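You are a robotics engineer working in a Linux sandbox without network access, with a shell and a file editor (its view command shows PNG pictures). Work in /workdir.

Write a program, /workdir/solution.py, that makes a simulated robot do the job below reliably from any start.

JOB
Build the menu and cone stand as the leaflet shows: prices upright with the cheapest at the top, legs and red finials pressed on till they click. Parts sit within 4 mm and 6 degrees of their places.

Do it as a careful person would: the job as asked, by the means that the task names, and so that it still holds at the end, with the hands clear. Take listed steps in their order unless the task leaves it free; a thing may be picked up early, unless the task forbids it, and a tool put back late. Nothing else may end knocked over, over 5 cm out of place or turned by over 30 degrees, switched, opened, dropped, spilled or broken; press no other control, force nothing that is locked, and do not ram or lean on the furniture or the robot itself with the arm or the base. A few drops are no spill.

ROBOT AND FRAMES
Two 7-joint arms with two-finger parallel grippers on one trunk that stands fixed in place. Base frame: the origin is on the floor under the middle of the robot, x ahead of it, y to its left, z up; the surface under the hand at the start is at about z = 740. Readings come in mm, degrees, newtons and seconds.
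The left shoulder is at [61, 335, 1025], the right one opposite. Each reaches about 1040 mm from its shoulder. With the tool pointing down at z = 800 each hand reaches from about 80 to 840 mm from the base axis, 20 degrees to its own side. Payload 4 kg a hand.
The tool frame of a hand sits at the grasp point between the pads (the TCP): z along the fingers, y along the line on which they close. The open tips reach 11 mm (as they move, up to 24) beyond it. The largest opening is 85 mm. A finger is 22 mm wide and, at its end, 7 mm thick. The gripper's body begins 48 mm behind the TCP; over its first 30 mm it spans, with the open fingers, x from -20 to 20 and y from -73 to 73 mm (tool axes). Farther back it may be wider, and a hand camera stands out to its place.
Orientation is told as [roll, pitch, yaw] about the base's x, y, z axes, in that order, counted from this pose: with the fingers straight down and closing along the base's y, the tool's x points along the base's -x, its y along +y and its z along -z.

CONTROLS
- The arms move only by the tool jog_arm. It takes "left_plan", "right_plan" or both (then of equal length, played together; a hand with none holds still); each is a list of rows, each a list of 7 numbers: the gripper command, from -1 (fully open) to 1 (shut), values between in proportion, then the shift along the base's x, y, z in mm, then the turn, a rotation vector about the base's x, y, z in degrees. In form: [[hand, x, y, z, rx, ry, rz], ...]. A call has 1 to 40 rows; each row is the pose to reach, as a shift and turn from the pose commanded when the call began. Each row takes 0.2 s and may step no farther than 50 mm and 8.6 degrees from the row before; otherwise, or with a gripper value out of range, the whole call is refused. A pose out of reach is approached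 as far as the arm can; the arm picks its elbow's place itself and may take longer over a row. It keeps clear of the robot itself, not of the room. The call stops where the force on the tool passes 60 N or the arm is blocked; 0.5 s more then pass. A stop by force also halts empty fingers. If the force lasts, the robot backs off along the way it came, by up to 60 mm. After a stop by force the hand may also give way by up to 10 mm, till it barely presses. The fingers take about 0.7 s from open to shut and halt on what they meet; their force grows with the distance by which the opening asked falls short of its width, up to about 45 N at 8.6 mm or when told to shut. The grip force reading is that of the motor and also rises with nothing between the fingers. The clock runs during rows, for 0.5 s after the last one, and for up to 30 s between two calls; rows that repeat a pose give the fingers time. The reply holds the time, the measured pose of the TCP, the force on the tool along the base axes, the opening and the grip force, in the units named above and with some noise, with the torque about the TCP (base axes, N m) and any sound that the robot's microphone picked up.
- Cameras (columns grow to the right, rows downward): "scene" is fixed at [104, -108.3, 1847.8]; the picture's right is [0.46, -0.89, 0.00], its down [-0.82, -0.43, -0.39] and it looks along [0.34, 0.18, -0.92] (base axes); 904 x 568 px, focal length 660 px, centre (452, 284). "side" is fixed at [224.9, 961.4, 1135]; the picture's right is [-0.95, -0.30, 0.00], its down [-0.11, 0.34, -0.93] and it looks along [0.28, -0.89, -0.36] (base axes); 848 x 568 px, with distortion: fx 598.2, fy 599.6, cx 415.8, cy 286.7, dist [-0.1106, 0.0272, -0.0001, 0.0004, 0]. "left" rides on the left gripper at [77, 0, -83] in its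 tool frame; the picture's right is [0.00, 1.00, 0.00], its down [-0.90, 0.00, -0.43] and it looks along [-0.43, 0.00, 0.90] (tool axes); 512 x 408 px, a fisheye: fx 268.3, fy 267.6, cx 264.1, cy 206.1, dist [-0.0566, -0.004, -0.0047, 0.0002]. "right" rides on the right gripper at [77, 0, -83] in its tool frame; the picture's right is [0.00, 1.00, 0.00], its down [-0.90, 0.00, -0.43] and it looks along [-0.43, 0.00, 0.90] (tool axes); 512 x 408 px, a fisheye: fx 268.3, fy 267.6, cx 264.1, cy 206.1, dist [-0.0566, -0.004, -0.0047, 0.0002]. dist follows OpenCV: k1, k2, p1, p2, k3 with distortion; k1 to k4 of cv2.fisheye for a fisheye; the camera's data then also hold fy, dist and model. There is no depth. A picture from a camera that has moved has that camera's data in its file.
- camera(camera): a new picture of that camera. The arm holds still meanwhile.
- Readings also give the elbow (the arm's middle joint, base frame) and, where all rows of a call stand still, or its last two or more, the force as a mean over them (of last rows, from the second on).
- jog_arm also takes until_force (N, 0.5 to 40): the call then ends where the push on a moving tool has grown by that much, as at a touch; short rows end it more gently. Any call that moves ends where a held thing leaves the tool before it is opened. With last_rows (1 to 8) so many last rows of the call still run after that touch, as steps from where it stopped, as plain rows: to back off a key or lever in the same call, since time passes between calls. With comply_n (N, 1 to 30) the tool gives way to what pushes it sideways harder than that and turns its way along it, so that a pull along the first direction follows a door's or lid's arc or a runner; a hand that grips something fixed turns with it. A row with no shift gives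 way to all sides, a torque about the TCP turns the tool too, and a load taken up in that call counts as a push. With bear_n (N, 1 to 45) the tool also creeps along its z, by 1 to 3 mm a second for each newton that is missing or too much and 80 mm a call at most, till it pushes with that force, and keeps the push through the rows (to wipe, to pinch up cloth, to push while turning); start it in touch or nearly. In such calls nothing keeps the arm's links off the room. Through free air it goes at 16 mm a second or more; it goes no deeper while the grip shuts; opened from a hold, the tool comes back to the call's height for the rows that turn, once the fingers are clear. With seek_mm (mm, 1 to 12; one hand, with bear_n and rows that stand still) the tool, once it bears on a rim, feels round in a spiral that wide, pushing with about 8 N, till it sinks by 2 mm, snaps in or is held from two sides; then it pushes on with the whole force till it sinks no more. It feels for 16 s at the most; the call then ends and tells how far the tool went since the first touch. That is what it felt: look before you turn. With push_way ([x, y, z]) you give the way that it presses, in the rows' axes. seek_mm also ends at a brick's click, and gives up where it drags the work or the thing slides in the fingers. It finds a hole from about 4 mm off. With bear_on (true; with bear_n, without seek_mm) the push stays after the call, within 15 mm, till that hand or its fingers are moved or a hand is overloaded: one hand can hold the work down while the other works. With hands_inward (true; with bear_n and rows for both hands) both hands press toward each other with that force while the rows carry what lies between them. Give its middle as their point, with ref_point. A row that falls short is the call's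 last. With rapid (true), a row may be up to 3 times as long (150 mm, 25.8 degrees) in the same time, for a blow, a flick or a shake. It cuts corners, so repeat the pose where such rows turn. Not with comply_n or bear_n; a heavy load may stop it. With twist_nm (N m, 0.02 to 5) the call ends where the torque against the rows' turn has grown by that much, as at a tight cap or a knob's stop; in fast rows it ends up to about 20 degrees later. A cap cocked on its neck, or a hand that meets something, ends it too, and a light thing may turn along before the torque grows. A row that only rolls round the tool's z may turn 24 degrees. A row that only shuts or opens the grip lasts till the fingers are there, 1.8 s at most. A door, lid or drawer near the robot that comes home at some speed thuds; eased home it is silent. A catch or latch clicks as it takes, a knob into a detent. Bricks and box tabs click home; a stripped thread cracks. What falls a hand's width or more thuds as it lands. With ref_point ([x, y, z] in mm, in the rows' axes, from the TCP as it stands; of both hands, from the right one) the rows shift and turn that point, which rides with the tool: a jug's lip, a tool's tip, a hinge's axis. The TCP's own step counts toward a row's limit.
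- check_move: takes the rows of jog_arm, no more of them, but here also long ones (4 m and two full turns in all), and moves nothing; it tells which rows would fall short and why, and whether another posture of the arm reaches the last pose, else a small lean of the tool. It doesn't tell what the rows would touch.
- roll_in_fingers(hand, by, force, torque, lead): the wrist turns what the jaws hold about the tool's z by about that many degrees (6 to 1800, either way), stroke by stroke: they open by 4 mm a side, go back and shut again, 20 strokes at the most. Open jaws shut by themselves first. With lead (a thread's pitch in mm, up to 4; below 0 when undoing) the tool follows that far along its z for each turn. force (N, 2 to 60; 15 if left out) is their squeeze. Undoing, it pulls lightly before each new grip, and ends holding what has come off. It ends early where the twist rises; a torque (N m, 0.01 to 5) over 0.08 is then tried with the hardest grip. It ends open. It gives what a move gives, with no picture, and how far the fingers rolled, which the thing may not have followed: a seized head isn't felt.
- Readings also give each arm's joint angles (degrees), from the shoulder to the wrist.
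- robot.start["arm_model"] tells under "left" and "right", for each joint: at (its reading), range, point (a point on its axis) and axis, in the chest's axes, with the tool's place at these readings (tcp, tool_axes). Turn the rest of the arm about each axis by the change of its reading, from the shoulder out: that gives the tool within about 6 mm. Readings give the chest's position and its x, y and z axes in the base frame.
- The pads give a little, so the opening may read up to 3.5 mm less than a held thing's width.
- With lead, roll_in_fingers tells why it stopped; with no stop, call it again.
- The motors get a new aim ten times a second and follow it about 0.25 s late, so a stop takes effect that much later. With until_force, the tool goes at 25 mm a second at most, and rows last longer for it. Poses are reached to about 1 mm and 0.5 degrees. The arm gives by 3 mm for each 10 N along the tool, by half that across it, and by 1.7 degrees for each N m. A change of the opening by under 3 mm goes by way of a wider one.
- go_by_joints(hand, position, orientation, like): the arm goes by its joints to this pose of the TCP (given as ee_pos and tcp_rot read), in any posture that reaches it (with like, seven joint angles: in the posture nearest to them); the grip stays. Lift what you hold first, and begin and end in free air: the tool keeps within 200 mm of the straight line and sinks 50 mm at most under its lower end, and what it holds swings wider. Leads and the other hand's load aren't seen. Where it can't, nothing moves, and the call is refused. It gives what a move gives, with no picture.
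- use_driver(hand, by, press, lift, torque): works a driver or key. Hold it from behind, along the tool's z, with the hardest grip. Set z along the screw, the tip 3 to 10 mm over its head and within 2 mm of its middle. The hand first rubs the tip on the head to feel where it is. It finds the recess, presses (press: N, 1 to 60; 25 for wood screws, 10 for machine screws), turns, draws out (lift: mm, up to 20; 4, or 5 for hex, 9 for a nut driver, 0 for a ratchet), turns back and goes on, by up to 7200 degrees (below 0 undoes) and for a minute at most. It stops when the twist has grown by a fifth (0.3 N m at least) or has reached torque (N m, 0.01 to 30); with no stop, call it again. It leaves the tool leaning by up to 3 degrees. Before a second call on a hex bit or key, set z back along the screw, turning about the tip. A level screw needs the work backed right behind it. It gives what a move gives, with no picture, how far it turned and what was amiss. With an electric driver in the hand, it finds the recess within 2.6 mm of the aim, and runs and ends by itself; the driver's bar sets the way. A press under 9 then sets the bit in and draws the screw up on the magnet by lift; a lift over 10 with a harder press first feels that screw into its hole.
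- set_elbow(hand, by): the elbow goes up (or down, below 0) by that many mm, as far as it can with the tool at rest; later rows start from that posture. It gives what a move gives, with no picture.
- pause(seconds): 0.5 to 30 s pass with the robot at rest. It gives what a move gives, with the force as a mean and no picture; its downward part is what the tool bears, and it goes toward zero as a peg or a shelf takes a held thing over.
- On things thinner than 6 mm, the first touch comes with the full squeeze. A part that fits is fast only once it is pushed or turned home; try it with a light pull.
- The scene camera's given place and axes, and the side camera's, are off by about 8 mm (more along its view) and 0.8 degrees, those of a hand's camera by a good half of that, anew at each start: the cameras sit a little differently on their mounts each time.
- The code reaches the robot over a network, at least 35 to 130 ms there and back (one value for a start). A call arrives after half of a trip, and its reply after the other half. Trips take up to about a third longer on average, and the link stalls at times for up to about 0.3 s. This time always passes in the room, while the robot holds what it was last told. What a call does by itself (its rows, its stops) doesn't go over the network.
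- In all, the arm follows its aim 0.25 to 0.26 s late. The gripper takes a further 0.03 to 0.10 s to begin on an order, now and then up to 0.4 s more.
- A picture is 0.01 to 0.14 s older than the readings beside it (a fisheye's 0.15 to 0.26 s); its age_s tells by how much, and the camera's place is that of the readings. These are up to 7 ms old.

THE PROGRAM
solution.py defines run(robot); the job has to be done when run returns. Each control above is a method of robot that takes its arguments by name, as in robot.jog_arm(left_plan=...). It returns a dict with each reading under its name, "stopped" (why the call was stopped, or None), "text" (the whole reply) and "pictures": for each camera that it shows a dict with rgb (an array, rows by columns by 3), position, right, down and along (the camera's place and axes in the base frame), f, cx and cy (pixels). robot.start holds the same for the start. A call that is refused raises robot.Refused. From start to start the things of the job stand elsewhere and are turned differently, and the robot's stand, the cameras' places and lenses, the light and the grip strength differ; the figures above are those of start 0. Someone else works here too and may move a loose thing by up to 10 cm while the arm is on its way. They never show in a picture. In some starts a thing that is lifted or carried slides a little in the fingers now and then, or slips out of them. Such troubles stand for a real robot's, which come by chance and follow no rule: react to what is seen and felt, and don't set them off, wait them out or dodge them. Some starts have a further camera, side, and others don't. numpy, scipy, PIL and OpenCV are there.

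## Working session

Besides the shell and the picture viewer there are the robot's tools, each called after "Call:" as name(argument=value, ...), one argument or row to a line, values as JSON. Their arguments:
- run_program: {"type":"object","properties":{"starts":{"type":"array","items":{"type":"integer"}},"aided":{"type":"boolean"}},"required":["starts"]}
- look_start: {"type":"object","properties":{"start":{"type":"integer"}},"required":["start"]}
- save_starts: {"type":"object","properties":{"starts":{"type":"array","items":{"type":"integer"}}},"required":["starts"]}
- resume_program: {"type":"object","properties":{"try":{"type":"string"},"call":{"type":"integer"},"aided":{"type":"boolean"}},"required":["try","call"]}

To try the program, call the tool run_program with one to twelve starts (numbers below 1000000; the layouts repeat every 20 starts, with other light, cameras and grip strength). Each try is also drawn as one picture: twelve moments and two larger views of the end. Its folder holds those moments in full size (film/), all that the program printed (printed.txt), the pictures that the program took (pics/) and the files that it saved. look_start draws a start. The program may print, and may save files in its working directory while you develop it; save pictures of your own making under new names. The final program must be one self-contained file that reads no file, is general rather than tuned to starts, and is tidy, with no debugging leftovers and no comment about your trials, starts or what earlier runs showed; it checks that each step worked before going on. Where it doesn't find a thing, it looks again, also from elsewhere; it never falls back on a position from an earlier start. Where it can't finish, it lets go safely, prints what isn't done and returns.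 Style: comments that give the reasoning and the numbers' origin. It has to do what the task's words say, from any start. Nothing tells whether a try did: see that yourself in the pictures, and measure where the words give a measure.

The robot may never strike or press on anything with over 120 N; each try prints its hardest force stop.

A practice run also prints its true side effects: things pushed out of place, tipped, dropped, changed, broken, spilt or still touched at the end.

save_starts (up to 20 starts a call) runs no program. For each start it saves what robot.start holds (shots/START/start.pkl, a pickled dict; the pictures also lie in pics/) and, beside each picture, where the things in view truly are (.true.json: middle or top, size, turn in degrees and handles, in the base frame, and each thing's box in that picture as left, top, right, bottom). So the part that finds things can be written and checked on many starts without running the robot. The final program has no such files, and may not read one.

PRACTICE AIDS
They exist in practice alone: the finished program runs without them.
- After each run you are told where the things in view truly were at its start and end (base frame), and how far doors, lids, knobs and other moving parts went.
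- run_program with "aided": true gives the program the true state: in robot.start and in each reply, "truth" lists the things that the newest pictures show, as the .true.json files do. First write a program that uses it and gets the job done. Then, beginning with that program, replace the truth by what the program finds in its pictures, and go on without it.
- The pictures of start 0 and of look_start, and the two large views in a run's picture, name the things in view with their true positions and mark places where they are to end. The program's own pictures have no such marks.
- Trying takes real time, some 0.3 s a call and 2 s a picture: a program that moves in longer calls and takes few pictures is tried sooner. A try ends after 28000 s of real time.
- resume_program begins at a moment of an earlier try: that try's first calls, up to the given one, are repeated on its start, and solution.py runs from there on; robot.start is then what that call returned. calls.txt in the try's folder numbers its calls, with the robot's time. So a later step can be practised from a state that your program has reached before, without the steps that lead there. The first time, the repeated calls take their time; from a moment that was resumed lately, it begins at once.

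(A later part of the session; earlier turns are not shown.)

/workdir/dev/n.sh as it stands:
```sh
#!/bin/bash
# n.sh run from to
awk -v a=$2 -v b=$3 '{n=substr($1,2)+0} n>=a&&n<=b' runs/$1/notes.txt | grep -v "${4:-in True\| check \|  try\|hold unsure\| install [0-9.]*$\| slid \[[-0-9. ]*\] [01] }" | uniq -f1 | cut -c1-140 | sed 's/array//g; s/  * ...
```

```bash
cd /workdir; cat src/90_job.py
```

```text
# ======================================================================
# The job
# ======================================================================

# seat: the part's pose in the foot's frame. entry: how far above it the part first meets a rim.
Step = collections.namedtuple("Step", "name seat entry")

CONE_TIP = 33.5         # a cone stands on the trough's floor


def leaflet_steps():
    """The leaflet's panels 2 to 10, each as the steps that it leaves in free order."""
    shoulder = FOOT_TOP + POST_TOP
    rail = FOOT_TOP + LEG_TOP + 1
    panels = [[Step("post", yawed((s * SOCKET_X, SOCKET_Y, FOOT_TOP), 90 + 90 * s), TENON) for s in (-1, 1)]]
    for i, shade in enumerate(SLAT_SHADES):
        height = FOOT_TOP + GROOVE_END + i * SLAT_HEIGHT
        panels.append([Step(f"{shade} slat", pose((0, SOCKET_Y, height)), shoulder - height)])
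    return panels + [
        [Step("top rail", pose((0, SOCKET_Y, shoulder)), PIN)],
        [Step("finial", pose((s * SOCKET_X, SOCKET_Y, shoulder + RAIL_HEIGHT + 1)), PIN - RAIL_HEIGHT - 1) for s in (-1, 1)],
        [Step("leg", pose((s * PEG_X, PEG_Y, FOOT_TOP + 0.5)), PEG) for s in (-1, 1)],
        [Step("trough", pose((0, PEG_Y, FOOT_TOP - RECESS_DEPTH)), RECESS_DEPTH)],
        [Step("cone rail", pose((0, PEG_Y, rail)), LEG_PIN)],
        # The middle cone goes first, as the fingers would not fit between the outer two.
        [Step("cone", pose((0, PEG_Y, CONE_TIP)), rail + 15 - CONE_TIP)],
        [Step("cone", pose((s * CONE_HOLE_X, PEG_Y, CONE_TIP)), rail + 15 - CONE_TIP) for s in (-1, 1)]]


# The parts that a kind is put onto, where that is not the foot.
SUPPORTS = {"slat": "post", "top rail": "post", "finial": "post", "cone rail": "leg", "cone": "cone rail"}

# The points of a part that have to find their way in.
TIPS = {"post": [(0, 0, -TENON)], "slat": [(-96, 0, 0), (96, 0, 0)], "top rail": [(-105, 0, 0), (105, 0, 0)],
        "cone rail": [(-116, 0, 0), (116, 0, 0)], "trough": [(-90, 0, 0), (90, 0, 0)]}

CLICKING = ("leg", "finial")

Errand = collections.namedtuple("Errand", "cost action arguments")


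class Builder(Bench):
    stubborn = 0        # joints that have come apart and would not click on again

    # -- planning ---------------------------------------------------------

    def spots_for(self, part, rests, count):
        """Poses at which the part could lie on the cloth, 35 mm clear of its edge and of all else."""
        others = Boxes.union([TRUNK, self.things(part)])
        rests = itertools.cycle(shifted(rest, -middle_of(part.shape, rest) * [1, 1, 0]) for rest in rests)
        spots = []
        for (x, y, yaw), rest in zip(self.dice.uniform((280, -480, 0), (720, 480, 360), (30 * count, 3)), rests):
            T = yawed((x, y, TABLE_Z), yaw) @ rest
            skin = carry(T, part.shape.skin)
            if (len(spots) < count and others.clearance(np.c_[skin, np.zeros(len(skin))], 36).min() > 35
                    and on_cloth(self.table, skin, 35).all()):
                spots.append(T)
        return spots

    def relays(self, part, step, room, rests, dead_end=np.inf):
        """First moves of the easiest pairs of moves, with a new grasp between them.

        `dead_end` is the cost put on a spot from which no second move leads home.
        """
        end = self.foot.T @ step.seat
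        spots = self.spots_for(part, rests, 150)
        if part.kind == "post":     # stood in its socket back to front, a post can be taken from above
            spots.append(end @ yawed((0, 0, 0), 180))
        if not spots:
            return []
        starts = stances(part.kind, part.T, taking=True)
        second = link_costs(self.arms, part.kind, stances(part.kind, end, setting=True), step.entry + 10, spots, room)
        second = np.minimum(second, dead_end)
        i = (second + link_costs(self.arms, part.kind, starts, CLOSE, spots, room)).argmin()
        # Each further grasp is a chance for a mishap, so it has to be well worth it.
        return [Errand(move.cost + second[i] + 2 + 3 * part.relays, self.relay, (part, move))
                for move in moves_between(self.arms, part.kind, starts, stances(part.kind, spots[i]), CLOSE, room)
                if np.isfinite(second[i])]

    def rescues(self, part, step, room):
        """For a part that has fallen awkwardly: a change of hands, a relay in another rest, or else a drag."""
        if part.kind in ("slat", "top rail") and part.T[2, 2] < 0.7:
            starts = stances(part.kind, part.T, taking=True)
            errands = [Errand(meeting.cost, self.hand_over, (part, meeting)) for pair in (self.arms, self.arms[::-1])
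                       for meeting in meetings(*pair, part.kind, starts, room, self.dice)]
        else:
            errands = self.relays(part, step, room, RESTS[part.kind], 30)
        return errands or [Errand(move.cost + 50, self.drag, (part, move))
                           for move in drags(self.arms, part, self.things(part), self.table)]

    def choose(self, steps, whim):
        """The easiest errand toward one of these steps; with some whim, now and then another one."""
        pairs = [(part, step, Boxes.union([FIXTURES, self.things(part)])) for step in steps for part in self.parts
                 if part.name == step.name and part.step is None]
        errands = [Errand(move.cost, self.install, (part, move, step))
                   for part, step, room in pairs for move in moves_between(
            self.arms, part.kind, stances(part.kind, part.T, taking=True),
            stances(part.kind, self.foot.T @ step.seat, setting=True), step.entry + 10, room)]
        if all(errand.cost > 2.5 for errand in errands):
            errands += [errand for part, step, room in pairs
                        for errand in self.relays(part, step, room, RESTS[part.kind][:1])]
        errands = errands or [errand for pair in pairs for errand in self.rescues(*pair)]
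        if not errands:
            raise Setback(f"no hand can bring the {steps[0].name} to its place")
        return min(errands, key=lambda errand: errand.cost + whim * self.dice.random())

    # -- taking and putting down --------------------------------------------

    def grip(self, arm, part, grasp):
        # Card is held with about 20 N, all else with the whole force.
        arm.set_fingers(grasp.width - 8 if part.kind == "cone" else 0)
        if abs(arm.opening - grasp.width) > 5:
            return False
        # The pads have centred and squared the part; along them it lies where it was seen.
        seen, meant = inverse(arm.T) @ part.T, inverse(grasp.tool)
        swing = turn_of(seen[:3, :3] @ meant[:3, :3].T)[1]
        contact = carry(grasp.tool, (0, 0, 14))
        hold = turned(meant, swing * Y, 14 * Z)
        arm.hold = arm.taken = shifted(hold, (carry(seen, contact) - carry(hold, contact)) * [1, 0, 1])
        arm.load, arm.slid, arm.gripped, part.seat = part, False, arm.opening, None
        return True

    def take(self, part, move):
        arm, grasp = move.arm, move.grasp
        self.clear_for(arm)
        part.T = move.start.T

        def tool_at(height):
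            return shifted(part.T @ move.start.tilt @ grasp.tool, height * UP)

        arm.asked = opening = opening_for(tool_at(0), grasp.width, self.things(part))
        arm.travel(arm.hover(tool_at(CLOSE), HOVER, self.room(arm)), self.room(arm), [tool_at(CLOSE), tool_at(0)])
        self.confirm(part, arm.picture())
        arm.glide(tool_at(CLOSE))
        self.confirm(part, arm.picture())
        arm.align(tool_at(CLOSE - 5), [(0, 0, 20)], 1.2)
        if arm.lower(arm.T[2, 3] - tool_at(0)[2, 3], 6) or not self.grip(arm, part, grasp):
            part.lose()
            self.let_go(arm, CLOSE, opening)
            raise Setback(f"the fingers missed the {part.name}")
        arm.withdraw(CLOSE, HOVER, self.room(arm))
        self.measure_hold(arm, arm.picture())

    def let_go(self, arm, rise, opening=None):
        opening = opening or opening_for(arm.T, arm.gripped, self.things(arm.load))
        arm.load = None
        arm.set_fingers(opening)
        arm.withdraw(rise, HOVER, self.room(arm))

    def put_down(self, arm, end):
        """On the table, to be grasped anew."""
        part = arm.load
        T = end @ inverse(arm.hold)
        arm.travel(arm.hover(shifted(T, CLOSE * UP), HOVER, self.room(arm)), self.room(arm), [shifted(T, CLOSE * UP), T])
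        self.measure_hold(arm, arm.picture())
        arm.glide(shifted(end, 25 * UP) @ inverse(arm.hold))
        arm.lower(25 if part.kind == "cone" else 36, 3)
        self.let_go(arm, CLOSE)
        part.T = end
        self.confirm(part, arm.picture())

    def relay(self, part, move):
        self.take(part, move)
        part.relays += 1
        if move.end.T[2, 3] > TABLE_Z + FOOT_TOP - 1 and part.kind == "post":
            self.fit_in(move.arm, move.end, TENON)
        else:
            self.put_down(move.arm, move.end.T)

    def touch(self, arm, tool, force, then=()):
        """Come down with shut fingers till they push with that force; returns whether they met anything."""
        self.clear_for(arm)
        arm.asked = 0
        arm.travel(arm.hover(shifted(tool, CLOSE * UP), HOVER, self.room(arm)), self.room(arm), [tool, *then])
        arm.align(shifted(tool, 7 * UP), [(0, 0, 20)], 1.2)
        return arm.lower(28, force)

    def drag(self, part, move):
        """The fingertips press on the part with 6 N; their rubber holds better than what it lies on."""
        arm, tool = move.arm, move.grasp.tool
        if self.touch(arm, tool, 3, [move.end.T @ tool]):
            arm.jog(paced([arm.T, move.end.T @ arm.T], 4, 4), bear_n=6, push_way=[0, 0, -1])
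        part.lose()
        arm.withdraw(CLOSE, HOVER, self.room(arm))

    def hand_over(self, part, meeting):
        giver, taker, grasp = meeting.move.arm, meeting.taker, meeting.grasp
        self.take(part, meeting.move)
        giver.travel(meeting.T @ inverse(giver.hold), self.room(giver))
        self.measure_hold(giver, giver.picture())
        taker.asked = spread_for(grasp.width)
        T = part.T
        taker.travel(backed(T @ grasp.tool, CLOSE + HOVER), self.room(taker), [backed(T @ grasp.tool, CLOSE)])
        for distance in (CLOSE, CLOSE - 5):
            # The two arms disagree by a millimetre or two, and the part may have slid in the giver's fingers.
            view = taker.picture()
            guess = Guess(part.shape, T, T @ grasp.tool, [3, 3, 1, 1, 1, 2], giver.boxes)
            fit([guess], [view], 8)
            note("meet", guess.change, round(guess.firmness, 2), round(guess.support, 2))  # dev
            T = guess.T if is_shown(part, guess, [view]) else T
            taker.glide(backed(T @ grasp.tool, distance), 15)
        met = taker.feel((T @ grasp.tool)[:3, 3] - taker.T[:3, 3], 4)
        part.T = T
        got = not met and self.grip(taker, part, grasp)
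        leaving = giver if got else taker
        leaving.load = None
        leaving.set_fingers(spread_for(giver.gripped if got else grasp.width))
        leaving.glide(backed(leaving.T, CLOSE + HOVER), 20)
        self.park(leaving)
        if not got:
            raise Setback(f"the {taker.side} hand did not get the {part.name}")

    def free_hands(self):
        for arm in self.arms:
            if arm.load is None and arm.opening < 5:        # shut on nothing after a slip
                arm.set_fingers(20)
            arm.get_clear(self.room(arm))
            if arm.load:
                self.clear_for(arm)
                self.put_down(arm, self.place_for_load(arm))

    def place_for_load(self, arm):
        """A free pose on the table: in the part's usual rest if the grasp allows that, else in another, else as held."""
        part = arm.load
        as_held = pose((0, 0, -(part.shape.skin @ part.T[2, :3]).min()), part.T[:3, :3])
        # The poses are tested a little higher up, as the part may sit deeper in the fingers than was planned.
        for rests, lift in ((RESTS[part.kind][:1], 8), (RESTS[part.kind], 8), (RESTS[part.kind] + [as_held], 24)):
            spots = [Stance(shifted(like, lift * UP), np.eye(4), gap(like, part.T)[0] / 200)
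                     for spot in self.spots_for(part, rests, 100) for like in likenesses(part.kind, spot)]
            cost = efforts(arm, spots, [Grasp(inverse(arm.hold), arm.gripped, 0)], CLOSE,
                           Boxes.union([FIXTURES, self.things(part)]))[:, 0]
            if np.isfinite(cost).any():
                return shifted(spots[cost.argmin()].T, -lift * UP)
        raise Setback(f"there is no room to put the {part.name} down")

    # -- fitting parts in -----------------------------------------------------

    def supports(self, part, seat):
        found = [other for other in self.parts if other.kind == SUPPORTS.get(part.kind) and other.seat is not None]
        if part.kind == "finial":
            return sorted(found, key=lambda post: abs(post.seat[0, 3] - seat[0, 3]))[:1]
        return found

    def goal(self, seat, entry, supports):
        """The seat, moved as far as the supports stand off their own at the height of the entry."""
        T = self.foot.T @ seat
        if supports:
            tops = [(0, 0, seat[2, 3] + entry - part.seat[2, 3]) for part in supports]
            meant = np.array([carry(self.foot.T @ part.seat, top) for part, top in zip(supports, tops)])
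            found = np.array([carry(part.T, top) for part, top in zip(supports, tops)])
            if len(supports) == 2:
                T = turned(T, (heading(found[1] - found[0]) - heading(meant[1] - meant[0])) * UP, T[:3, 3])
            T = shifted(T, (found - meant).mean(0) * [1, 1, 0])
        return T

    def fit_in(self, arm, end, entry, step=None):
        part = arm.load
        seat = inverse(self.foot.T) @ end.T
        supports = self.supports(part, seat)
        tips = TIPS.get(part.kind, [(0, 0, 0)])
        clicks, snaps = part.kind in CLICKING, self.heard("snap")

        def tool_at(height):
            return shifted(self.goal(seat, entry, supports), height * UP) @ end.tilt @ inverse(arm.hold)

        def height():
            return (carry(part.T, tips) - carry(self.foot.T @ seat, tips))[:, 2].mean()

        def home():
            if clicks:
                return self.heard("snap") > snaps
            # The trough creeps up in the fingers, which then meet the foot first; it drops the last few mm.
            return height() < (9 if part.kind == "trough" else min(0.55 * entry, 10))

        def on_pin():
            return clicks and height() < entry - 4

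        arm.travel(arm.hover(tool_at(entry + 10), HOVER - 10, self.room(arm)), self.room(arm),
                   [tool_at(entry + 10), tool_at(0)])
        for attempt in range(3):
            views = []
            for over in (12, None):
                views.append(arm.picture())
                self.measure_hold(arm, views[-1], pushed=attempt > 0)
                guesses = self.measure_stand(arm, views, supports)
                if over:
                    arm.glide(tool_at(entry + over + 6 * arm.slid), 15)
            error = arm.align(tool_at(entry + 5 + 6 * arm.slid), carry(arm.hold, tips), 0.4)
            if part.kind == "cone":     # pushed from below, a cone would jump out of the fingers
                arm.lower(height() - 1.5, 3)
            else:
                arm.lower(height() + 8 + 6 * arm.slid, 5)
            first = height()  # dev
            if part.kind == "trough":
                # A search with a push would drive it up between the pads, so it is tried a little to each side.
                for way in [level(azimuth) for azimuth in (90, 270, 0, 180, 45, 225, 135, 315)] + [0 * UP]:
                    if 2 < height() < 7:
                        arm.align(shifted(tool_at(entry + 4), 1.8 * self.foot.T[:3, :3] @ way), carry(arm.hold, tips), 0.5)
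                        arm.lower(height() + 4, 4)
            elif not home() and part.kind != "cone":
                arm.jog([arm.T] * 3, bear_n=20 if clicks else 10, seek_mm=3, push_way=[0, 0, -1])
                if not (clicks and home()):
                    arm.lower(max(height(), 0) + 8, 6)
            if not home() and on_pin():
                arm.lower(30, 15)
                # Without a click it has slid up in the fingers: either on its pin, or stuck on top of it.
                self.measure_hold(arm, arm.picture(), pushed=True)
            note("in", home(), f"al {error:.1f} h {first:.1f} {height():.1f}", self.heard("snap"), self.heard("pop"), "stand", [f"{g.firmness:.2f}" for g in guesses], guesses[0].change[[0, 1, 5]])  # dev
            if home() or on_pin():
                break
            arm.withdraw(entry + 12 - height(), HOVER - 10, self.room(arm))
        else:
            part.missed = part.middle
            raise Setback(f"the {part.name} does not go in")
        part.seat, part.step, part.clicked = seat, step, clicks and home()
        self.place_stand()
        self.let_go(arm, min(entry + 10, 120))
        if not clicks:
            self.check_seated(part, arm.picture())

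    def heard(self, sound):
        return sum(arm.sounds[sound] for arm in self.arms)

    def loose_joints(self):
        """Each snap is a joint made. Each pop is one come apart again, which a jolt or a twist can do."""
        seated = sum(part.kind in CLICKING and part.seat is not None for part in self.parts)
        return seated - self.heard("snap") + self.heard("pop")

    def press(self, part, force):
        """Push on a leg or a finial from above. Unlike a grip, the fingertips cannot twist it off again."""
        tips = touches(self.stand, part.middle)
        cost = np.array([efforts(arm, [Stance(np.eye(4), np.eye(4), 0.0)], tips, CLOSE,
                                 Boxes.union([FIXTURES, self.things()]))[0] + [tip.cost for tip in tips]
                         + math.dist(arm.T[:3, 3], part.middle) / 300 for arm in self.arms])
        if np.isinf(cost).all():
            return
        side, i = np.unravel_index(cost.argmin(), cost.shape)
        arm = self.arms[side]
        met = self.touch(arm, tips[i].tool, force)
        note("press", part.name, force, met, arm.T[2, 3] - tips[i].tool[2, 3], self.heard("snap"), self.heard("pop"))  # dev
        arm.withdraw(CLOSE, HOVER, self.room(arm))

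    def press_home(self):
        """While joints are loose, press on one after the other, beginning under the hand."""
        joints = [part for part in self.parts if part.kind in CLICKING and part.seat is not None]
        joints.sort(key=lambda part: min(math.dist(arm.T[:3, 3], part.middle) for arm in self.arms))
        for part, force in itertools.product(joints, (15, 30)):
            if self.loose_joints() > self.stubborn:
                self.press(part, force)
        for part in joints:
            if self.loose_joints() > self.stubborn and not part.clicked:
                part.lose()
                raise Setback(f"the {part.name} does not click on")
            part.clicked = True
        self.stubborn = self.loose_joints()

    def install(self, part, move, step):
        self.take(part, move)
        self.fit_in(move.arm, move.end, step.entry, step)

    # -- the whole job --------------------------------------------------------

    def recover(self, part, steps):
        """Find a missing part. If it has dropped into an open seat that needs no press, its step is done."""
        self.look_for(part, [self.foot.T @ step.seat for step in steps])
        for step in steps if part.kind not in CLICKING else ():
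            for like in likenesses(part.kind, self.foot.T @ step.seat):
                distance, angle = gap(part.T, like)
                if distance < 5 and angle < 9:
                    part.seat, part.step = inverse(self.foot.T) @ like, step

    def advance(self, steps, whim):
        if self.table is None:
            return self.take_stock(self.survey())
        if self.leaflet.T is None:
            self.look_for(self.leaflet)
        if self.foot.T is None or self.foot.missed is not None:
            self.look_for_foot()
        for part in self.parts:
            if part.name == steps[0].name and part.step is None and (part.T is None or part.missed is not None):
                return self.recover(part, steps)
        errand = self.choose(steps, whim)
        note("==", errand.arguments[0].name, errand.action.__name__, round(errand.cost, 1))  # dev
        errand.action(*errand.arguments)

    def open_steps(self, panel):
        return [step for step in panel if all(part.step is not step for part in self.parts)]

    def complete(self, panel):
        """Work on a panel till it is done; give up after many setbacks with nothing gained."""
        setbacks = collections.Counter()
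        while True:
            steps = self.open_steps(panel)
            if setbacks[len(steps)] > 7:
                return not steps
            try:
                self.free_hands()
                self.press_home()
                if not steps:
                    return True
                self.advance(steps, 0.7 * int(setbacks[len(steps)]))
                setbacks[len(steps)] += 0.25
            except Setback as trouble:
                setbacks[len(steps)] += trouble.weight
                note("SETBACK", trouble)  # dev

    def retire(self):
        """Hands empty and away from the stand; returns whether that worked."""
        for _ in range(3):
            try:
                self.free_hands()
                for arm in self.arms:
                    self.park(arm)
                return True
            except Setback:
                continue
        return False

    def build(self):
        panels = leaflet_steps()
        while panels and self.complete(panels[0]):
            panels.pop(0)
        undone = [step.name for panel in panels for step in self.open_steps(panel)]
        if self.loose_joints() > 0:
            undone.append("a leg or finial has come loose")
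        if not self.retire():
            undone.append("parking the hands")
        print("Not done: " + ", ".join(undone) if undone else "The stand is built.")


def run(robot):
    Builder(robot).build()
```

```bash
cd /workdir; cat dev/x_drop.py dev/x_job.py dev/rec.py; echo ------; dev/n.sh 014_start63 0 2000 'XXXX' | head -90
```

```text
_LAY = [(524,24),(641,-187),(645,-74),(513,-9),(544,-66),(562,-102),(481,-37),(544,-154),(717,-23),(542,-74),(511,-15),(520,-75),(477,-83),(634,-170),(538,0),(503,-190),(672,-118),(512,-23),(575,-118),(685,-174)]
_PLAN = {0: "post brown finial cone", 3: "pink top leg cone cone", 4: "brown finial finial trough", 6: "post post pink cone_rail",
         9: "pink brown top leg", 12: "post finial leg cone", 15: "brown top trough cone_rail", 18: "pink leg cone cone", 14: "post top finial cone_rail"}
_PENDING = []
_ARMED = {}
_DICE = None
_follow = Arm.follow
_grip = Builder.grip


def _match(part):
    for w in _PENDING:
        if w.replace("_", " ") == part.name or w in ("top",) + SLAT_SHADES and part.name.startswith(w):
            return w


def grip(self, arm, part, grasp):
    ok = _grip(self, arm, part, grasp)
    w = _match(part)
    if ok and w:
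        _PENDING.remove(w)
        _ARMED[arm.side] = int(_DICE.random() < 0.6)
    return ok


def drop(self, rows):
    plan = self.plan(rows)
    for r in plan[f"{self.side}_plan"][-3:]:
        r[0] = -1.0
    note("DROP", self.load.name, rows[-3][:3, 3] if len(rows) > 2 else rows[0][:3, 3])
    self.robot.jog_arm(**plan)
    self.read(self.robot.jog_arm(**{f"{self.side}_plan": [[1, 0, 0, 0, 0, 0, 0]] * 4}))


def follow(self, rows):
    if self.load and self.side in _ARMED:
        if _ARMED[self.side] == 0:
            del _ARMED[self.side]
            drop(self, rows[:min(40, int(_DICE.integers(2, len(rows) + 1)) + 2)])
        else:
            _ARMED[self.side] -= 1
    return _follow(self, rows)


Builder.grip, Arm.follow = grip, follow


_let_go = Builder.let_go
_goal = Builder.goal
_OFF = np.zeros(3)


def let_go(self, arm, rise, opening=None):
    p = arm.load
    if p and p.kind in CLICKING and p.seat is not None and _DICE.random() < 0.8:
        arm.jog(paced([arm.T, shifted(arm.T, 7 * UP)], 2.5, 4))
        note("PULLED", p.name, self.heard("snap"), self.heard("pop"))
    _let_go(self, arm, rise, opening)


def goal(self, seat, entry, supports):
    return shifted(_goal(self, seat, entry, supports), _OFF * (entry == RECESS_DEPTH))


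def click_study(b):
    Builder.let_go, Builder.goal = let_go, goal
    _OFF[:] = 2.3 * level(_DICE.random() * 360)
    P = leaflet_steps()
    print([b.complete(P[i]) for i in (0, 7, 8, 9, 10, 11)], b.loose_joints(), b.foot.T[:3, :3].T @ _OFF)
    b.press(next(p for p in b.parts if p.kind == "leg"), 15)
    for name in ("pink slat", "cone", "white slat"):
        part = next(p for p in b.parts if p.name == name)
        try:
            b.free_hands()
            move = min(drags(b.arms, part, b.things(part), b.table), key=lambda m: m.cost)
            before = part.middle
            b.drag(part, move)
            b.free_hands()
            b.look_for(part)
            note("DRAGGED", name, move.end.T[:2, 3], part.middle - before, part.T[2, :3])
        except (Setback, ValueError) as e:
            note("SETBACK", e)


def run(robot):
    global _REC, _DICE
    _REC = robot = Rec(robot)
    p = np.array(next((t["centre"][:2] for t in robot.start["truth"] if "foot" in t["name"]), (524, 24)))
    lay = int(np.linalg.norm(np.array(_LAY) - p, axis=1).argmin())
    _DICE = np.random.default_rng(lay + 100)
    print("layout", lay)
    try:
        b = robot.bench = Builder(robot)
        if lay in _PLAN:
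            _PENDING.extend(_PLAN[lay].split())
            P = leaflet_steps()
            failed = next((pa[0].name for pa in P[:3] + P[7:] if not b.complete(pa)), None)
            print(b.retire(), failed, b.loose_joints())
        else:
            click_study(b)
    finally:
        robot.save()
        open("notes.txt", "w").write("\n".join(_NOTES) + "\n")


_REC = None
_NOTES = []


def note(*a):
    np.set_printoptions(precision=1, suppress=True, linewidth=170)
    _NOTES.append(f"[{_REC.n}] " + " ".join(map(str, a)))
    if a[0] == "SETBACK" and "slipped" not in str(a[1]) and (len(_NOTES) < 2 or str(a[1]) not in _NOTES[-2]):
        print(_NOTES[-1])


def run(robot):
    global _REC
    _REC = robot = Rec(robot)
    try:
        robot.bench = Builder(robot)
        robot.bench.build()
    finally:
        robot.save()
        open("notes.txt", "w").write("\n".join(_NOTES) + "\n")


class Rec:
    """dev only: logs every call, and the program's state at every picture"""
    def __init__(s,robot):
        s._r=robot;s.log=[('start',{},robot.start)];s.start=robot.start;s.Refused=robot.Refused;s.n=0;s.snaps=[];s.bench=None
    def __getattr__(s,n):
        f=getattr(s._r,n)
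        def g(**kw):
            try: r=f(**kw)
            except s.Refused as e:
                s.n+=1;s.log.append((n,kw,{'refused':str(e),'text':str(e),'pictures':{}}));raise
            s.n+=1
            c=dict(r);c['pictures']={k:{**{a:b for a,b in p.items() if a!='rgb'},'jpg':cv2.imencode('.png',np.ascontiguousarray(p['rgb']))[1]} for k,p in r['pictures'].items()}
            s.log.append((n,kw,c))
            if n=='camera' and s.bench:
                b=s.bench
                s.snaps.append(dict(n=s.n,tag='pic',side=kw['camera'],table=b.table,parts=[(p.name,p.T,p.seat,None) for p in b.parts],
                    arms=[(a.T,a.q,a.opening,a.asked,b.parts.index(a.load) if a.load else None,a.hold,a.mount.change.copy()) for a in b.arms],
                    taken=[a.taken for a in b.arms],gripped=[a.gripped for a in b.arms],cloth=[a.mount.cloth for a in b.arms]))
            return r
        return g
    def save(s):
        import pickle
        pickle.dump(s.log,open('log.pkl','wb'));pickle.dump(s.snaps,open('snaps.pkl','wb'))
------
[55] == post install 0.0
[88] in True al 0.8 h 24.7 0.9 0 0 stand ['0.79'] [0.3 0. 0.1]
[92] check [ 0.4 0.3 1. 0.1 -0.1 0.1] 0.45 0.75 0.43
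[92] == post install 0.1
[118] in True al 0.3 h 0.7 0.7 0 0 stand ['0.63'] [ 0.2 -0.2 -0.1]
[122] check [ 0.4 -0.1 0.8 0.1 -0.3 0.6] 0.68 0.87 0.9
[122] == pink slat install 0.2
[138] DROP pink slat [587.2 313.1 909.2]
[140] SETBACK the pink slat has slipped out of the fingers
[157] text 0.39 -0.44
[157] == brown slat install 0.1
[178] hold unsure 0.36 0.45
[178] slid [-0.1 0.9 -0.1 1. ] 0 0.36 0.45
[181] hold unsure 0.33 0.4
[181] slid [-0. 0.2 0.1 1. ] 0 0.33 0.4
[184] in True al 0.4 h -8.2 -8.2 0 0 stand ['0.72', '0.00', '0.74'] [ 0.2 0. -0. ]
[188] check [ 1.5 0.2 -0.8 -0.1 0.1 0.2] 0.32 0.45 0.75
[188] == top rail install 0.1
[202] DROP top rail [ 473.3 167.3 1044.7]
[204] SETBACK the top rail has slipped out of the fingers
[240] try 0.8 [470.5 141. 771. ] [-0. 0.7 0.7] f0.55 s0.69 n1375 v5.4 m2002
[240] try 1.0 [470.4 137.5 768. ] [ 0. -0. 1.] f0.16 s0.21 n1191 v2.7 m-469
[240] try 0.8 [471. 141.1 767.4] [-0.1 -0. 1. ] f0.16 s0.28 n1055 v2.6 m-156
[240] try 1.0 [470.4 137.5 768. ] [-0. 0. 1.] f0.16 s0.21 n1191 v2.5 m-425
[240] try 0.8 [471. 141.1 767.4] [0.1 0. 1. ] f0.16 s0.28 n1055 v2.3 m-134
[240] try 1.0 [470.1 141.5 755. ] [ 0. 1. -0.] f0.18 s0.27 n1010 v3.4 m-260
[240] try 0.8 [470.4 138.9 770.4] [0. 1. 0.1] f0.16 s0.26 n1150 v3.0 m-236
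[240] try 1.0 [472.8 144.6 755. ] [-0. 1. 0.] f0.12 s0.18 n1022 v1.6 m-284
[240] try 0.8 [471.1 142.3 767.3] [ 0. 1. -0.2] f0.12 s0.30 n1150 v2.6 m-116
[240] look for top rail 260 [468.7 140.7 770.6] (([470.5, 141. , 771. ]), ([-0. , 0.7, 0.7]))
[240] == top rail install 1.9
[254] SETBACK the fingers missed the top rail
[286] try 0.8 [469.5 156.9 754.5] [-0. -1. -0.1] f0.51 s0.64 n1225 v4.9 m1383
[286] try 0.8 [469.1 155.4 755. ] [0.1 0.1 1. ] f0.09 s0.21 n1282 v0.9 m-123
[286] try 1.0 [470. 157.3 767.9] [-0. -0. 1.] f0.11 s0.20 n1491 v2.0 m-451
[286] try 0.8 [469.1 155.4 755.1] [-0.1 -0.1 1. ] f0.09 s0.22 n1282 v1.3 m-180
[286] try 1.0 [469.8 159.5 755. ] [-0. 1. 0.] f0.10 s0.17 n1145 v1.7 m-356
[286] try 1.0 [469.4 156.7 755. ] [-0. 1. -0.] f0.50 s0.55 n1221 v5.0 m1239
[286] try 0.8 [469.5 156.9 754.5] [ 0. 1. -0.1] f0.51 s0.64 n1226 v5.1 m1429
[286] look for top rail 260 [474.9 158.4 759. ] (([469.5, 156.9, 754.5]), ([ 0. , 1. , -0.1]))
[286] == top rail hand_over 6.9
[301] hold unsure 0.27 0.42
[301] slid [-0.1 -1.2 -0.4 1. ] 0 0.27 0.42
[301] SETBACK the left arm finds no way
[301] SETBACK there is no room to put the top rail down
[301] SETBACK the left arm finds no way
[301] SETBACK there is no room to put the top rail down
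```

```bash
cd /workdir; dev/n.sh 014_start72 0 2000 'XXXX\|  try' | head -120; cat dev/crop.py dev/pics.py dev/t_loc.py
```

```text
[54] == post install 0.0
[72] DROP post [ 523.1 1.9 1058.6]
[74] SETBACK the post has slipped out of the fingers
[107] look for post 260 [ 561.1 -102.5 846.5] (([662.6, 25.9, 767.3]), ([ 0. , -1. , -0.1]))
[107] == post install 0.1
[133] in True al 0.5 h 0.8 0.8 0 0 stand ['0.73'] [ 0.1 -0.1 -0.1]
[137] check [ 0.2 -0.2 1.3 0. 0.1 0. ] 0.46 0.84 0.84
[137] == post drag 45.4
[180] look for post 260 [662.6 25.3 770.5] (([666.6, 27.1, 768.1]), ([ 0. , -1. , -0.1]))
[180] == post drag 44.9
[223] look for post 260 [659.6 -7.2 772.2] (([666.6, -4.6, 768.1]), ([ 0. , -1. , -0.1]))
[223] == post relay 8.7
[247] == post install 0.0
[263] SETBACK the post has slipped out of the fingers
[296] look for post 260 [ 689.2 -171.9 760.4] (([ 685.5, -185.6, 755. ]), ([ 0., 1., -0.]))
[296] == post relay 6.8
[323] in False al 0.4 h 28.0 26.5 0 0 stand ['0.60'] [0.5 2. 0. ]
[336] in True al 0.3 h 24.2 0.1 0 0 stand ['0.70'] [ 0.3 0.1 -0. ]
[340] check [-0.3 0.1 1.1 -0.4 0.2 0.6] 0.35 0.63 0.83
[340] == post install 0.4
[356] hold unsure 0.32 0.76
[356] slid [-0.3 0.9 -0.1 1. ] 1 0.32 0.76
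[360] hold unsure 0.29 0.56
[360] slid [-0.4 1.3 -0.2 1. ] 1 0.29 0.56
[363] hold unsure 0.23 0.57
[363] slid [-0.2 1.2 -0.2 1. ] 1 0.23 0.57
[370] in True al 1.2 h 0.2 0.2 0 0 stand ['0.66'] [-0.2 0. 0.1]
[374] check [-0.4 0.2 0.5 0.2 0.1 0.2] 0.43 0.64 0.86
[374] == pink slat install 0.2
[391] SETBACK the pink slat has slipped out of the fingers
[425] look for pink slat 260 [484.3 431.8 753.4] (([488.3, 435.6, 746.1]), ([0., 1., 0.]))
[425] text 0.76 0.08
[425] == pink slat hand_over 1.9
[448] meet [-1.5 0.3 -0.3 -0.3 -0.3 -0.3] 0.42 0.79
[451] meet [ 0.1 0.4 -0.8 -1. 0.3 -0.1] 0.72 0.84
[468] == pink slat install 2.0
[495] in False al 0.5 h 128.7 10.2 0 0 stand ['0.66', '0.00', '0.85'] [ 0.1 -0.1 0.1]
[501] hold unsure 0.36 0.55
[501] slid [-2.4 1. 0.9 1. ] 16 0.73 0.77
[510] in False al 0.5 h 124.1 11.9 0 0 stand ['0.67', '0.00', '0.56'] [0.5 0.4 0.1]
[520] in False al 0.4 h 100.2 11.7 0 0 stand ['0.68', '0.00', '0.54'] [ 0.2 -0. 0. ]
[521] SETBACK the pink slat does not go in
[525] hold unsure 0.11 0.4
[525] slid [ 0. 0.5 -0. 1. ] 0 0.11 0.4
[563] look for pink slat 260 [636.6 -93.3 755.5] (([637.8, -91.7, 753.1]), ([ 0., -0., -1.]))
[563] text 0.09 0.69
[563] == pink slat hand_over 2.7
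[588] meet [-1.1 -0. -1. -1.2 -0.3 0.3] 0.77 0.85
[591] meet [-0.5 0. -0.2 0. -0.1 -0.4] 0.74 0.81
[608] == pink slat install 0.2
[635] in False al 0.2 h 132.8 14.5 0 0 stand ['0.68', '0.00', '0.83'] [ 0.1 -0.2 -0. ]
[638] hold unsure 0.3 0.35
[638] slid [ 0.2 1.2 -0. 1. ] 0 0.3 0.35
[641] hold unsure 0.31 0.37
[641] slid [-1. 1. -4.9 1. ] 13 0.55 0.7
[650] in False al 0.6 h 125.3 20.1 0 0 stand ['0.68', '0.00', '0.67'] [ 0.1 -0.1 -0. ]
[653] hold unsure 0.27 0.36
[653] slid [-1.1 0.7 -0. 1. ] 0 0.27 0.36
[656] hold unsure 0.35 0.41
[656] slid [-1.3 0.8 -0. 1. ] 1 0.35 0.41
[663] in False al 0.5 h 109.0 16.6 0 0 stand ['0.69', '0.00', '0.59'] [-0.3 -0.3 -0. ]
[664] SETBACK the pink slat does not go in
[668] hold unsure 0.07 0.3
[668] slid [-0. 0.8 -0. 1. ] 0 0.07 0.3
[707] look for pink slat 260 [ 655.9 -108.9 755.1] (([ 657.8, -108.5, 751. ]), ([ 0., -0., 1.]))
[707] text 0.05 0.56
[707] == pink slat hand_over 2.8
[729] meet [-1.5 -1.7 0.2 -0. 0. -0.2] 0.61 0.81
[732] meet [ 0. 0.2 0.6 -0. 0.5 0.1] 0.77 0.86
[749] == pink slat install 1.9
[779] in True al 0.4 h 130.9 9.8 0 0 stand ['0.65', '0.00', '0.51'] [ 0.1 -0.1 0. ]
[783] check [ 0.2 -0.6 0.2 0.3 0.2 0.4] 0.74 0.87 0.64
[783] == brown slat install 0.1
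[808] in True al 0.4 h 6.0 6.0 0 0 stand ['0.68', '0.00', '0.62'] [0.2 0.2 0. ]
[812] check [ 1.4 -1. -0.2 -0. 0.1 0.7] 0.28 0.45 0.77
[812] == top rail install 0.1
[843] in False al 1.3 h 13.2 13.1 0 0 stand ['0.61', '0.00', '0.00'] [-0.1 0.1 -0. ]
[846] hold unsure 0.09 0.44
[846] slid [0.9 0.6 0.6 1. ] 7 0.59 0.65
[849] hold unsure 0.21 0.62
[849] slid [-0.7 0.1 0.9 1. ] 3 0.59 0.68
[858] in False al 0.8 h 14.2 14.0 0 0 stand ['0.64', '0.00', '0.00'] [-0. 0.2 -0. ]
[861] hold unsure 0.1 0.46
[861] slid [-2.5 0.5 4.6 1. ] 10 0.6 0.7
[871] in True al 0.7 h -13.4 -13.4 0 0 stand ['0.60', '0.00', '0.00'] [-0. -0.4 -0.1]
[875] check [ 1.6 -1.4 -1. -0.7 -0.2 0.5] 0.2 0.55 0.83
[875] == finial install 0.2
[885] DROP finial [ 212.7 -387.3 838.9]
[887] SETBACK the finial has slipped out of the fingers
[974] look for finial 750 [538.4 -12. 804.1] None
[974] SETBACK the finial is nowhere to be seen
[1007] look for finial 260 [537.8 -16.7 808.6] None
[1057] SETBACK the finial is nowhere to be seen
[1092] look for finial 260 [527.5 -3.8 784.5] None
[1142] SETBACK the finial is nowhere to be seen
# crop.py out-cols  run:call:x,y,z:size ...
exec(open('/workdir/dev/common.py').read())
ims=[];Rs={}
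for a in sys.argv[2:]:
    run,n,p,size=a.split(':');lo,_,hi=n.partition('-');p=np.array(p.split(','),float);size=float(size)
    if run not in Rs: Rs[run]=Replay(run),pickle.load(open(f'/workdir/runs/{run}/snaps.pkl','rb'))
    R,snaps=Rs[run]
    for s in snaps:
        if not int(lo)<=s['n']<=int(hi or lo): continue
        b,arm=restore(R,s);v=view_at(R,s['n'],arm);px=v.project(p[None])[0]
        if not v.shows(p[None])[1][0]: continue
        h=size*268/np.linalg.norm(v.T[:3,3]-p);k=150/h
        im=cv2.warpAffine(v.rgb,np.array([[-k,0,150+k*px[0]],[0,-k,150+k*px[1]]]),(300,300),flags=cv2.INTER_CUBIC)
        cv2.putText(im,f"{run[-2:]} {s['n']}",(4,14),0,.5,(255,255,0));ims.append(im)
sheet(ims,int(sys.argv[1]))
import pickle,sys,numpy as np,cv2
# pics.py run cols scale calls...
log=pickle.load(open(f'/workdir/runs/{sys.argv[1]}/log.pkl','rb'));c=int(sys.argv[2]);s=float(sys.argv[3]);ims=[]
for a in sys.argv[4:]:
    lo,_,hi=a.partition('-')
    for i in range(int(lo),int(hi or lo)+1):
        for cam,p in log[i][2]['pictures'].items():
            im=p['rgb'] if 'rgb' in p else cv2.imdecode(p['jpg'],1)
            if cam in('left','right'): im=im[::-1,::-1]
            im=cv2.resize(im,None,fx=s,fy=s,interpolation=cv2.INTER_CUBIC if s>1 else cv2.INTER_AREA)
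            cv2.putText(im,f'{i} {cam}',(4,14),0,.5,(255,255,0));ims.append(im)
h=max(i.shape[0] for i in ims);w=max(i.shape[1] for i in ims)
W=np.zeros((h*((len(ims)+c-1)//c),w*c,3),'u1')
for k,i in enumerate(ims): W[k//c*h:k//c*h+i.shape[0],k%c*w:k%c*w+i.shape[1]]=i
cv2.imwrite('/workdir/dev/t.png',W[...,::-1])
# t_loc.py run:from-to:name ...   locate offline
exec(open('/workdir/dev/common.py').read())
_R={}
def case(run,lo,hi):
    if run not in _R: _R.clear();_R[run]=Replay(run),pickle.load(open(f'/workdir/runs/{run}/snaps.pkl','rb'))
    R,snaps=_R[run];ss=[s for s in snaps if lo<=s['n']<=hi];b,_=restore(R,ss[0],Builder);views=[];tr={}
    for s in ss:
        _,arm=restore(R,s);arm.mount=b.arms[arm.side=='right'].mount;views.append(view_at(R,s['n'],arm))
        for t in R.log[s['n']][2].get('truth',[]): tr[t['name'],tuple(t['centre'])]=t
    return b,views,list(tr.values())
if not globals().get('LIB'):
  for a in sys.argv[1:]:
    run,r,name=a.split(':');b,views,tr=case('010_start'+run,*map(int,r.split('-')))
    p=next(p for p in b.parts if p.name==name and p.T is None);t0=time.time()
    b.review(p,views,[]);print(a,None if p.T is None else (middle_of(p.shape,p.T),p.T[2,:3]),round(time.time()-t0),[(t['centre'],t['tilt']) for t in tr if name.split()[0] in t['name']])
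```

```bash
cd /workdir; export OMP_NUM_THREADS=1 OPENBLAS_NUM_THREADS=1; cat dev/common.py; cat runs/014_start63/printed.txt | head; python3 dev/pics.py 014_start63 3 1 140-157 178-188; ls runs/014_start63 runs/014_start63/film
```

```text
import glob,pickle,sys,os,json,time
for f in sorted(glob.glob('/workdir/src/[0-9]*.py')):
    exec(compile(open(f).read(),f,'exec'))
np.set_printoptions(precision=2,suppress=True,linewidth=170)
def tool_of(r,side): return pose(r[side+'_ee_pos'],Rotation.from_euler('xyz',r[side+'_tcp_rot'],degrees=True).as_matrix()@TOOL_DOWN)
def load_views(run,mounts=None):
    log=pickle.load(open(f'/workdir/runs/{run}/log.pkl','rb'))
    mounts=mounts or {k:Mount(5,.6) if k in('left','right') else Mount(10,1) for k in('left','right','scene','side')}
    out=[];last=None
    for i,(n,k,r) in enumerate(log):
        if 'left_ee_pos' in r:last=r
        for cam,p in r['pictures'].items():
            if 'rgb' not in p and 'jpg' in p: p['rgb']=cv2.imdecode(p['jpg'],1)
            if cam in('left','right'):
                p={**p,'position':(tool_of(last,cam)@CAMERA)[:3,3]};v=View(p,mounts[cam],finger_boxes(last[cam+'_opening']).grown(1).at(tool_of(last,cam)));v.tool=tool_of(last,cam);v.opening=last[cam+'_opening']
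            else: v=View(p,mounts[cam])
            v.cam=cam;v.call=i;out.append(v)
    return out,mounts
def draw(v,items,s=2,boxes=None):
    im=cv2.resize(v.rgb,None,fx=s,fy=s,interpolation=cv2.INTER_CUBIC)
    for it in items:
        sh,T,o=(it.shape,it.T,it.others) if isinstance(it,Guess) else it
        P,px,n,_,_=v.edge_samples(sh,T,o or Boxes())
        if not len(P):continue
        off,st=v.edges_across(px,n,2);good=(st*(abs(off)<.9)).max(1)>.4
        for p,g in zip(px,good): cv2.circle(im,tuple(np.rint((p+.5)*s-.5).astype(int).tolist()),1 if s>2 else 0,(0,255,0) if g else (255,0,255),-1)
    if boxes is not None:
        for p in v.project(boxes.skin(3)): cv2.circle(im,tuple(np.rint((p+.5)*s-.5).astype(int).tolist()),0,(255,255,0),-1)
    return im[::-1,::-1].copy() if v.fisheye else im
def sheet(ims,c,out='/workdir/dev/t.png'):
    h=max(i.shape[0] for i in ims);w=max(i.shape[1] for i in ims)
    W=np.zeros((h*((len(ims)+c-1)//c),w*c,3),'u1')
    for k,i in enumerate(ims): W[k//c*h:k//c*h+i.shape[0],k%c*w:k%c*w+i.shape[1]]=i
    cv2.imwrite(out,W[...,::-1])
def truth(s):
    seen={}
    for f in sorted(glob.glob(f'/workdir/shots/{s}/pics/*.true.json')):
        for t in json.load(open(f))['things']: seen[(t['name'],tuple(t['centre']))]=t
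    return list(seen.values())
def start_views(s):
    d=pickle.load(open(f'/workdir/shots/{s}/start.pkl','rb'));out={}
    for cam,p in d['pictures'].items():
        out[cam]=View(p,Mount(5,.6),finger_boxes(85).grown(2).at(tool_of(d,cam)) if cam in('left','right') else None)
    return out,d
COLS=np.array([(0,60,0),(255,255,255),(255,255,0),(255,128,0),(128,0,255),(110,60,20),(255,150,200),(0,0,255),(220,180,120),(255,0,0)])
def shade_im(S): return (S@COLS/255).clip(0,255).astype('u1')

class Fake:
    def __init__(s,st): s.start=st
def stock(run,cache=True):
    f=f'/workdir/dev/cache_{run}.pkl'
    log=pickle.load(open(f'/workdir/runs/{run}/log.pkl','rb'))
    b=Bench(Fake(log[0][2]))
    if cache and os.path.exists(f):
        Ts,ms,b.table=pickle.load(open(f,'rb'));b.table=b.table.reshape(-1,2)
        for p,T in zip(b.parts,Ts):p.T=T
        for a,m in zip(b.arms,ms):a.mount.move(m)
        return b
    views,_=load_views(run,{**{a.side:a.mount for a in b.arms},'scene':Mount(10,1),'side':Mount(10,1)})
    b.take_stock([v for v in views if v.fisheye and v.call>0][:12])
    pickle.dump(([p.T for p in b.parts],[a.mount.change for a in b.arms],b.table),open(f,'wb'))
    return b

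class Replay:
    """feeds a log back to the program"""
    class Refused(Exception): pass
    class Diverged(BaseException): pass
    def __init__(s,run):
        s.log=pickle.load(open(f'/workdir/runs/{run}/log.pkl','rb'));s.start=s.log[0][2];s.n=0
    def __getattr__(s,name):
        def g(**kw):
            s.n+=1
            if s.n>=len(s.log): raise s.Diverged('end')
            n,k,r=s.log[s.n]
            if n!=name or set(k)!=set(kw): raise s.Diverged((s.n,n,name))
            if 'refused' in r: raise s.Refused(r['refused'])
            r=dict(r);r['pictures']={c:{**p,'rgb':cv2.imdecode(p['jpg'],1)} for c,p in r['pictures'].items()}
            return r
        return g

def restore(R,s,cls=None):
    b=(cls or Bench)(R)
    for p,(n,T,seat,g) in zip(b.parts,s['parts']): p.T,p.seat=T,seat
    for a,(T,q,o,ask,l,h,m) in zip(b.arms,s['arms']):
        a.T,a.q,a.opening,a.asked,a.hold=T,q,o,ask,h;a.load=None if l is None else b.parts[l];a.mount.move(m)
    for a,t,c in zip(b.arms,s.get('taken',()),s.get('cloth',())): a.taken,a.mount.cloth=t,c
    b.table=None if s.get('table') is None else s['table'].reshape(-1,2)
    for a,g in zip(b.arms,s.get('gripped',())): a.gripped=g
    return b,b.arms[s['side']=='right']
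def view_at(R,n,arm):
    p=R.log[n][2]['pictures'][arm.side];p={**p,'rgb':cv2.imdecode(p['jpg'],1),'position':(arm.T@CAMERA)[:3,3]}
    return View(p,arm.mount,finger_boxes(arm.opening).grown(1).at(arm.T))
def note(*a):
    if os.environ.get('V'): print(*a)
layout 3
[254] SETBACK the fingers missed the top rail
[301] SETBACK the left arm finds no way
[301] SETBACK there is no room to put the top rail down
[301] SETBACK the left arm finds no way
[301] SETBACK there is no room to put the top rail down
False top rail 0
runs/014_start63:
calls.txt
film
film.png
log.pkl
notes.txt
pics
printed.txt
snaps.pkl
solution.py

runs/014_start63/film:
00_0s.png
01_21s.png
02_47s.png
03_96s.png
04_125s.png
05_152s.png
06_190s.png
07_224s.png
08_278s.png
09_326s.png
10_405s.png
11_466s.png
```

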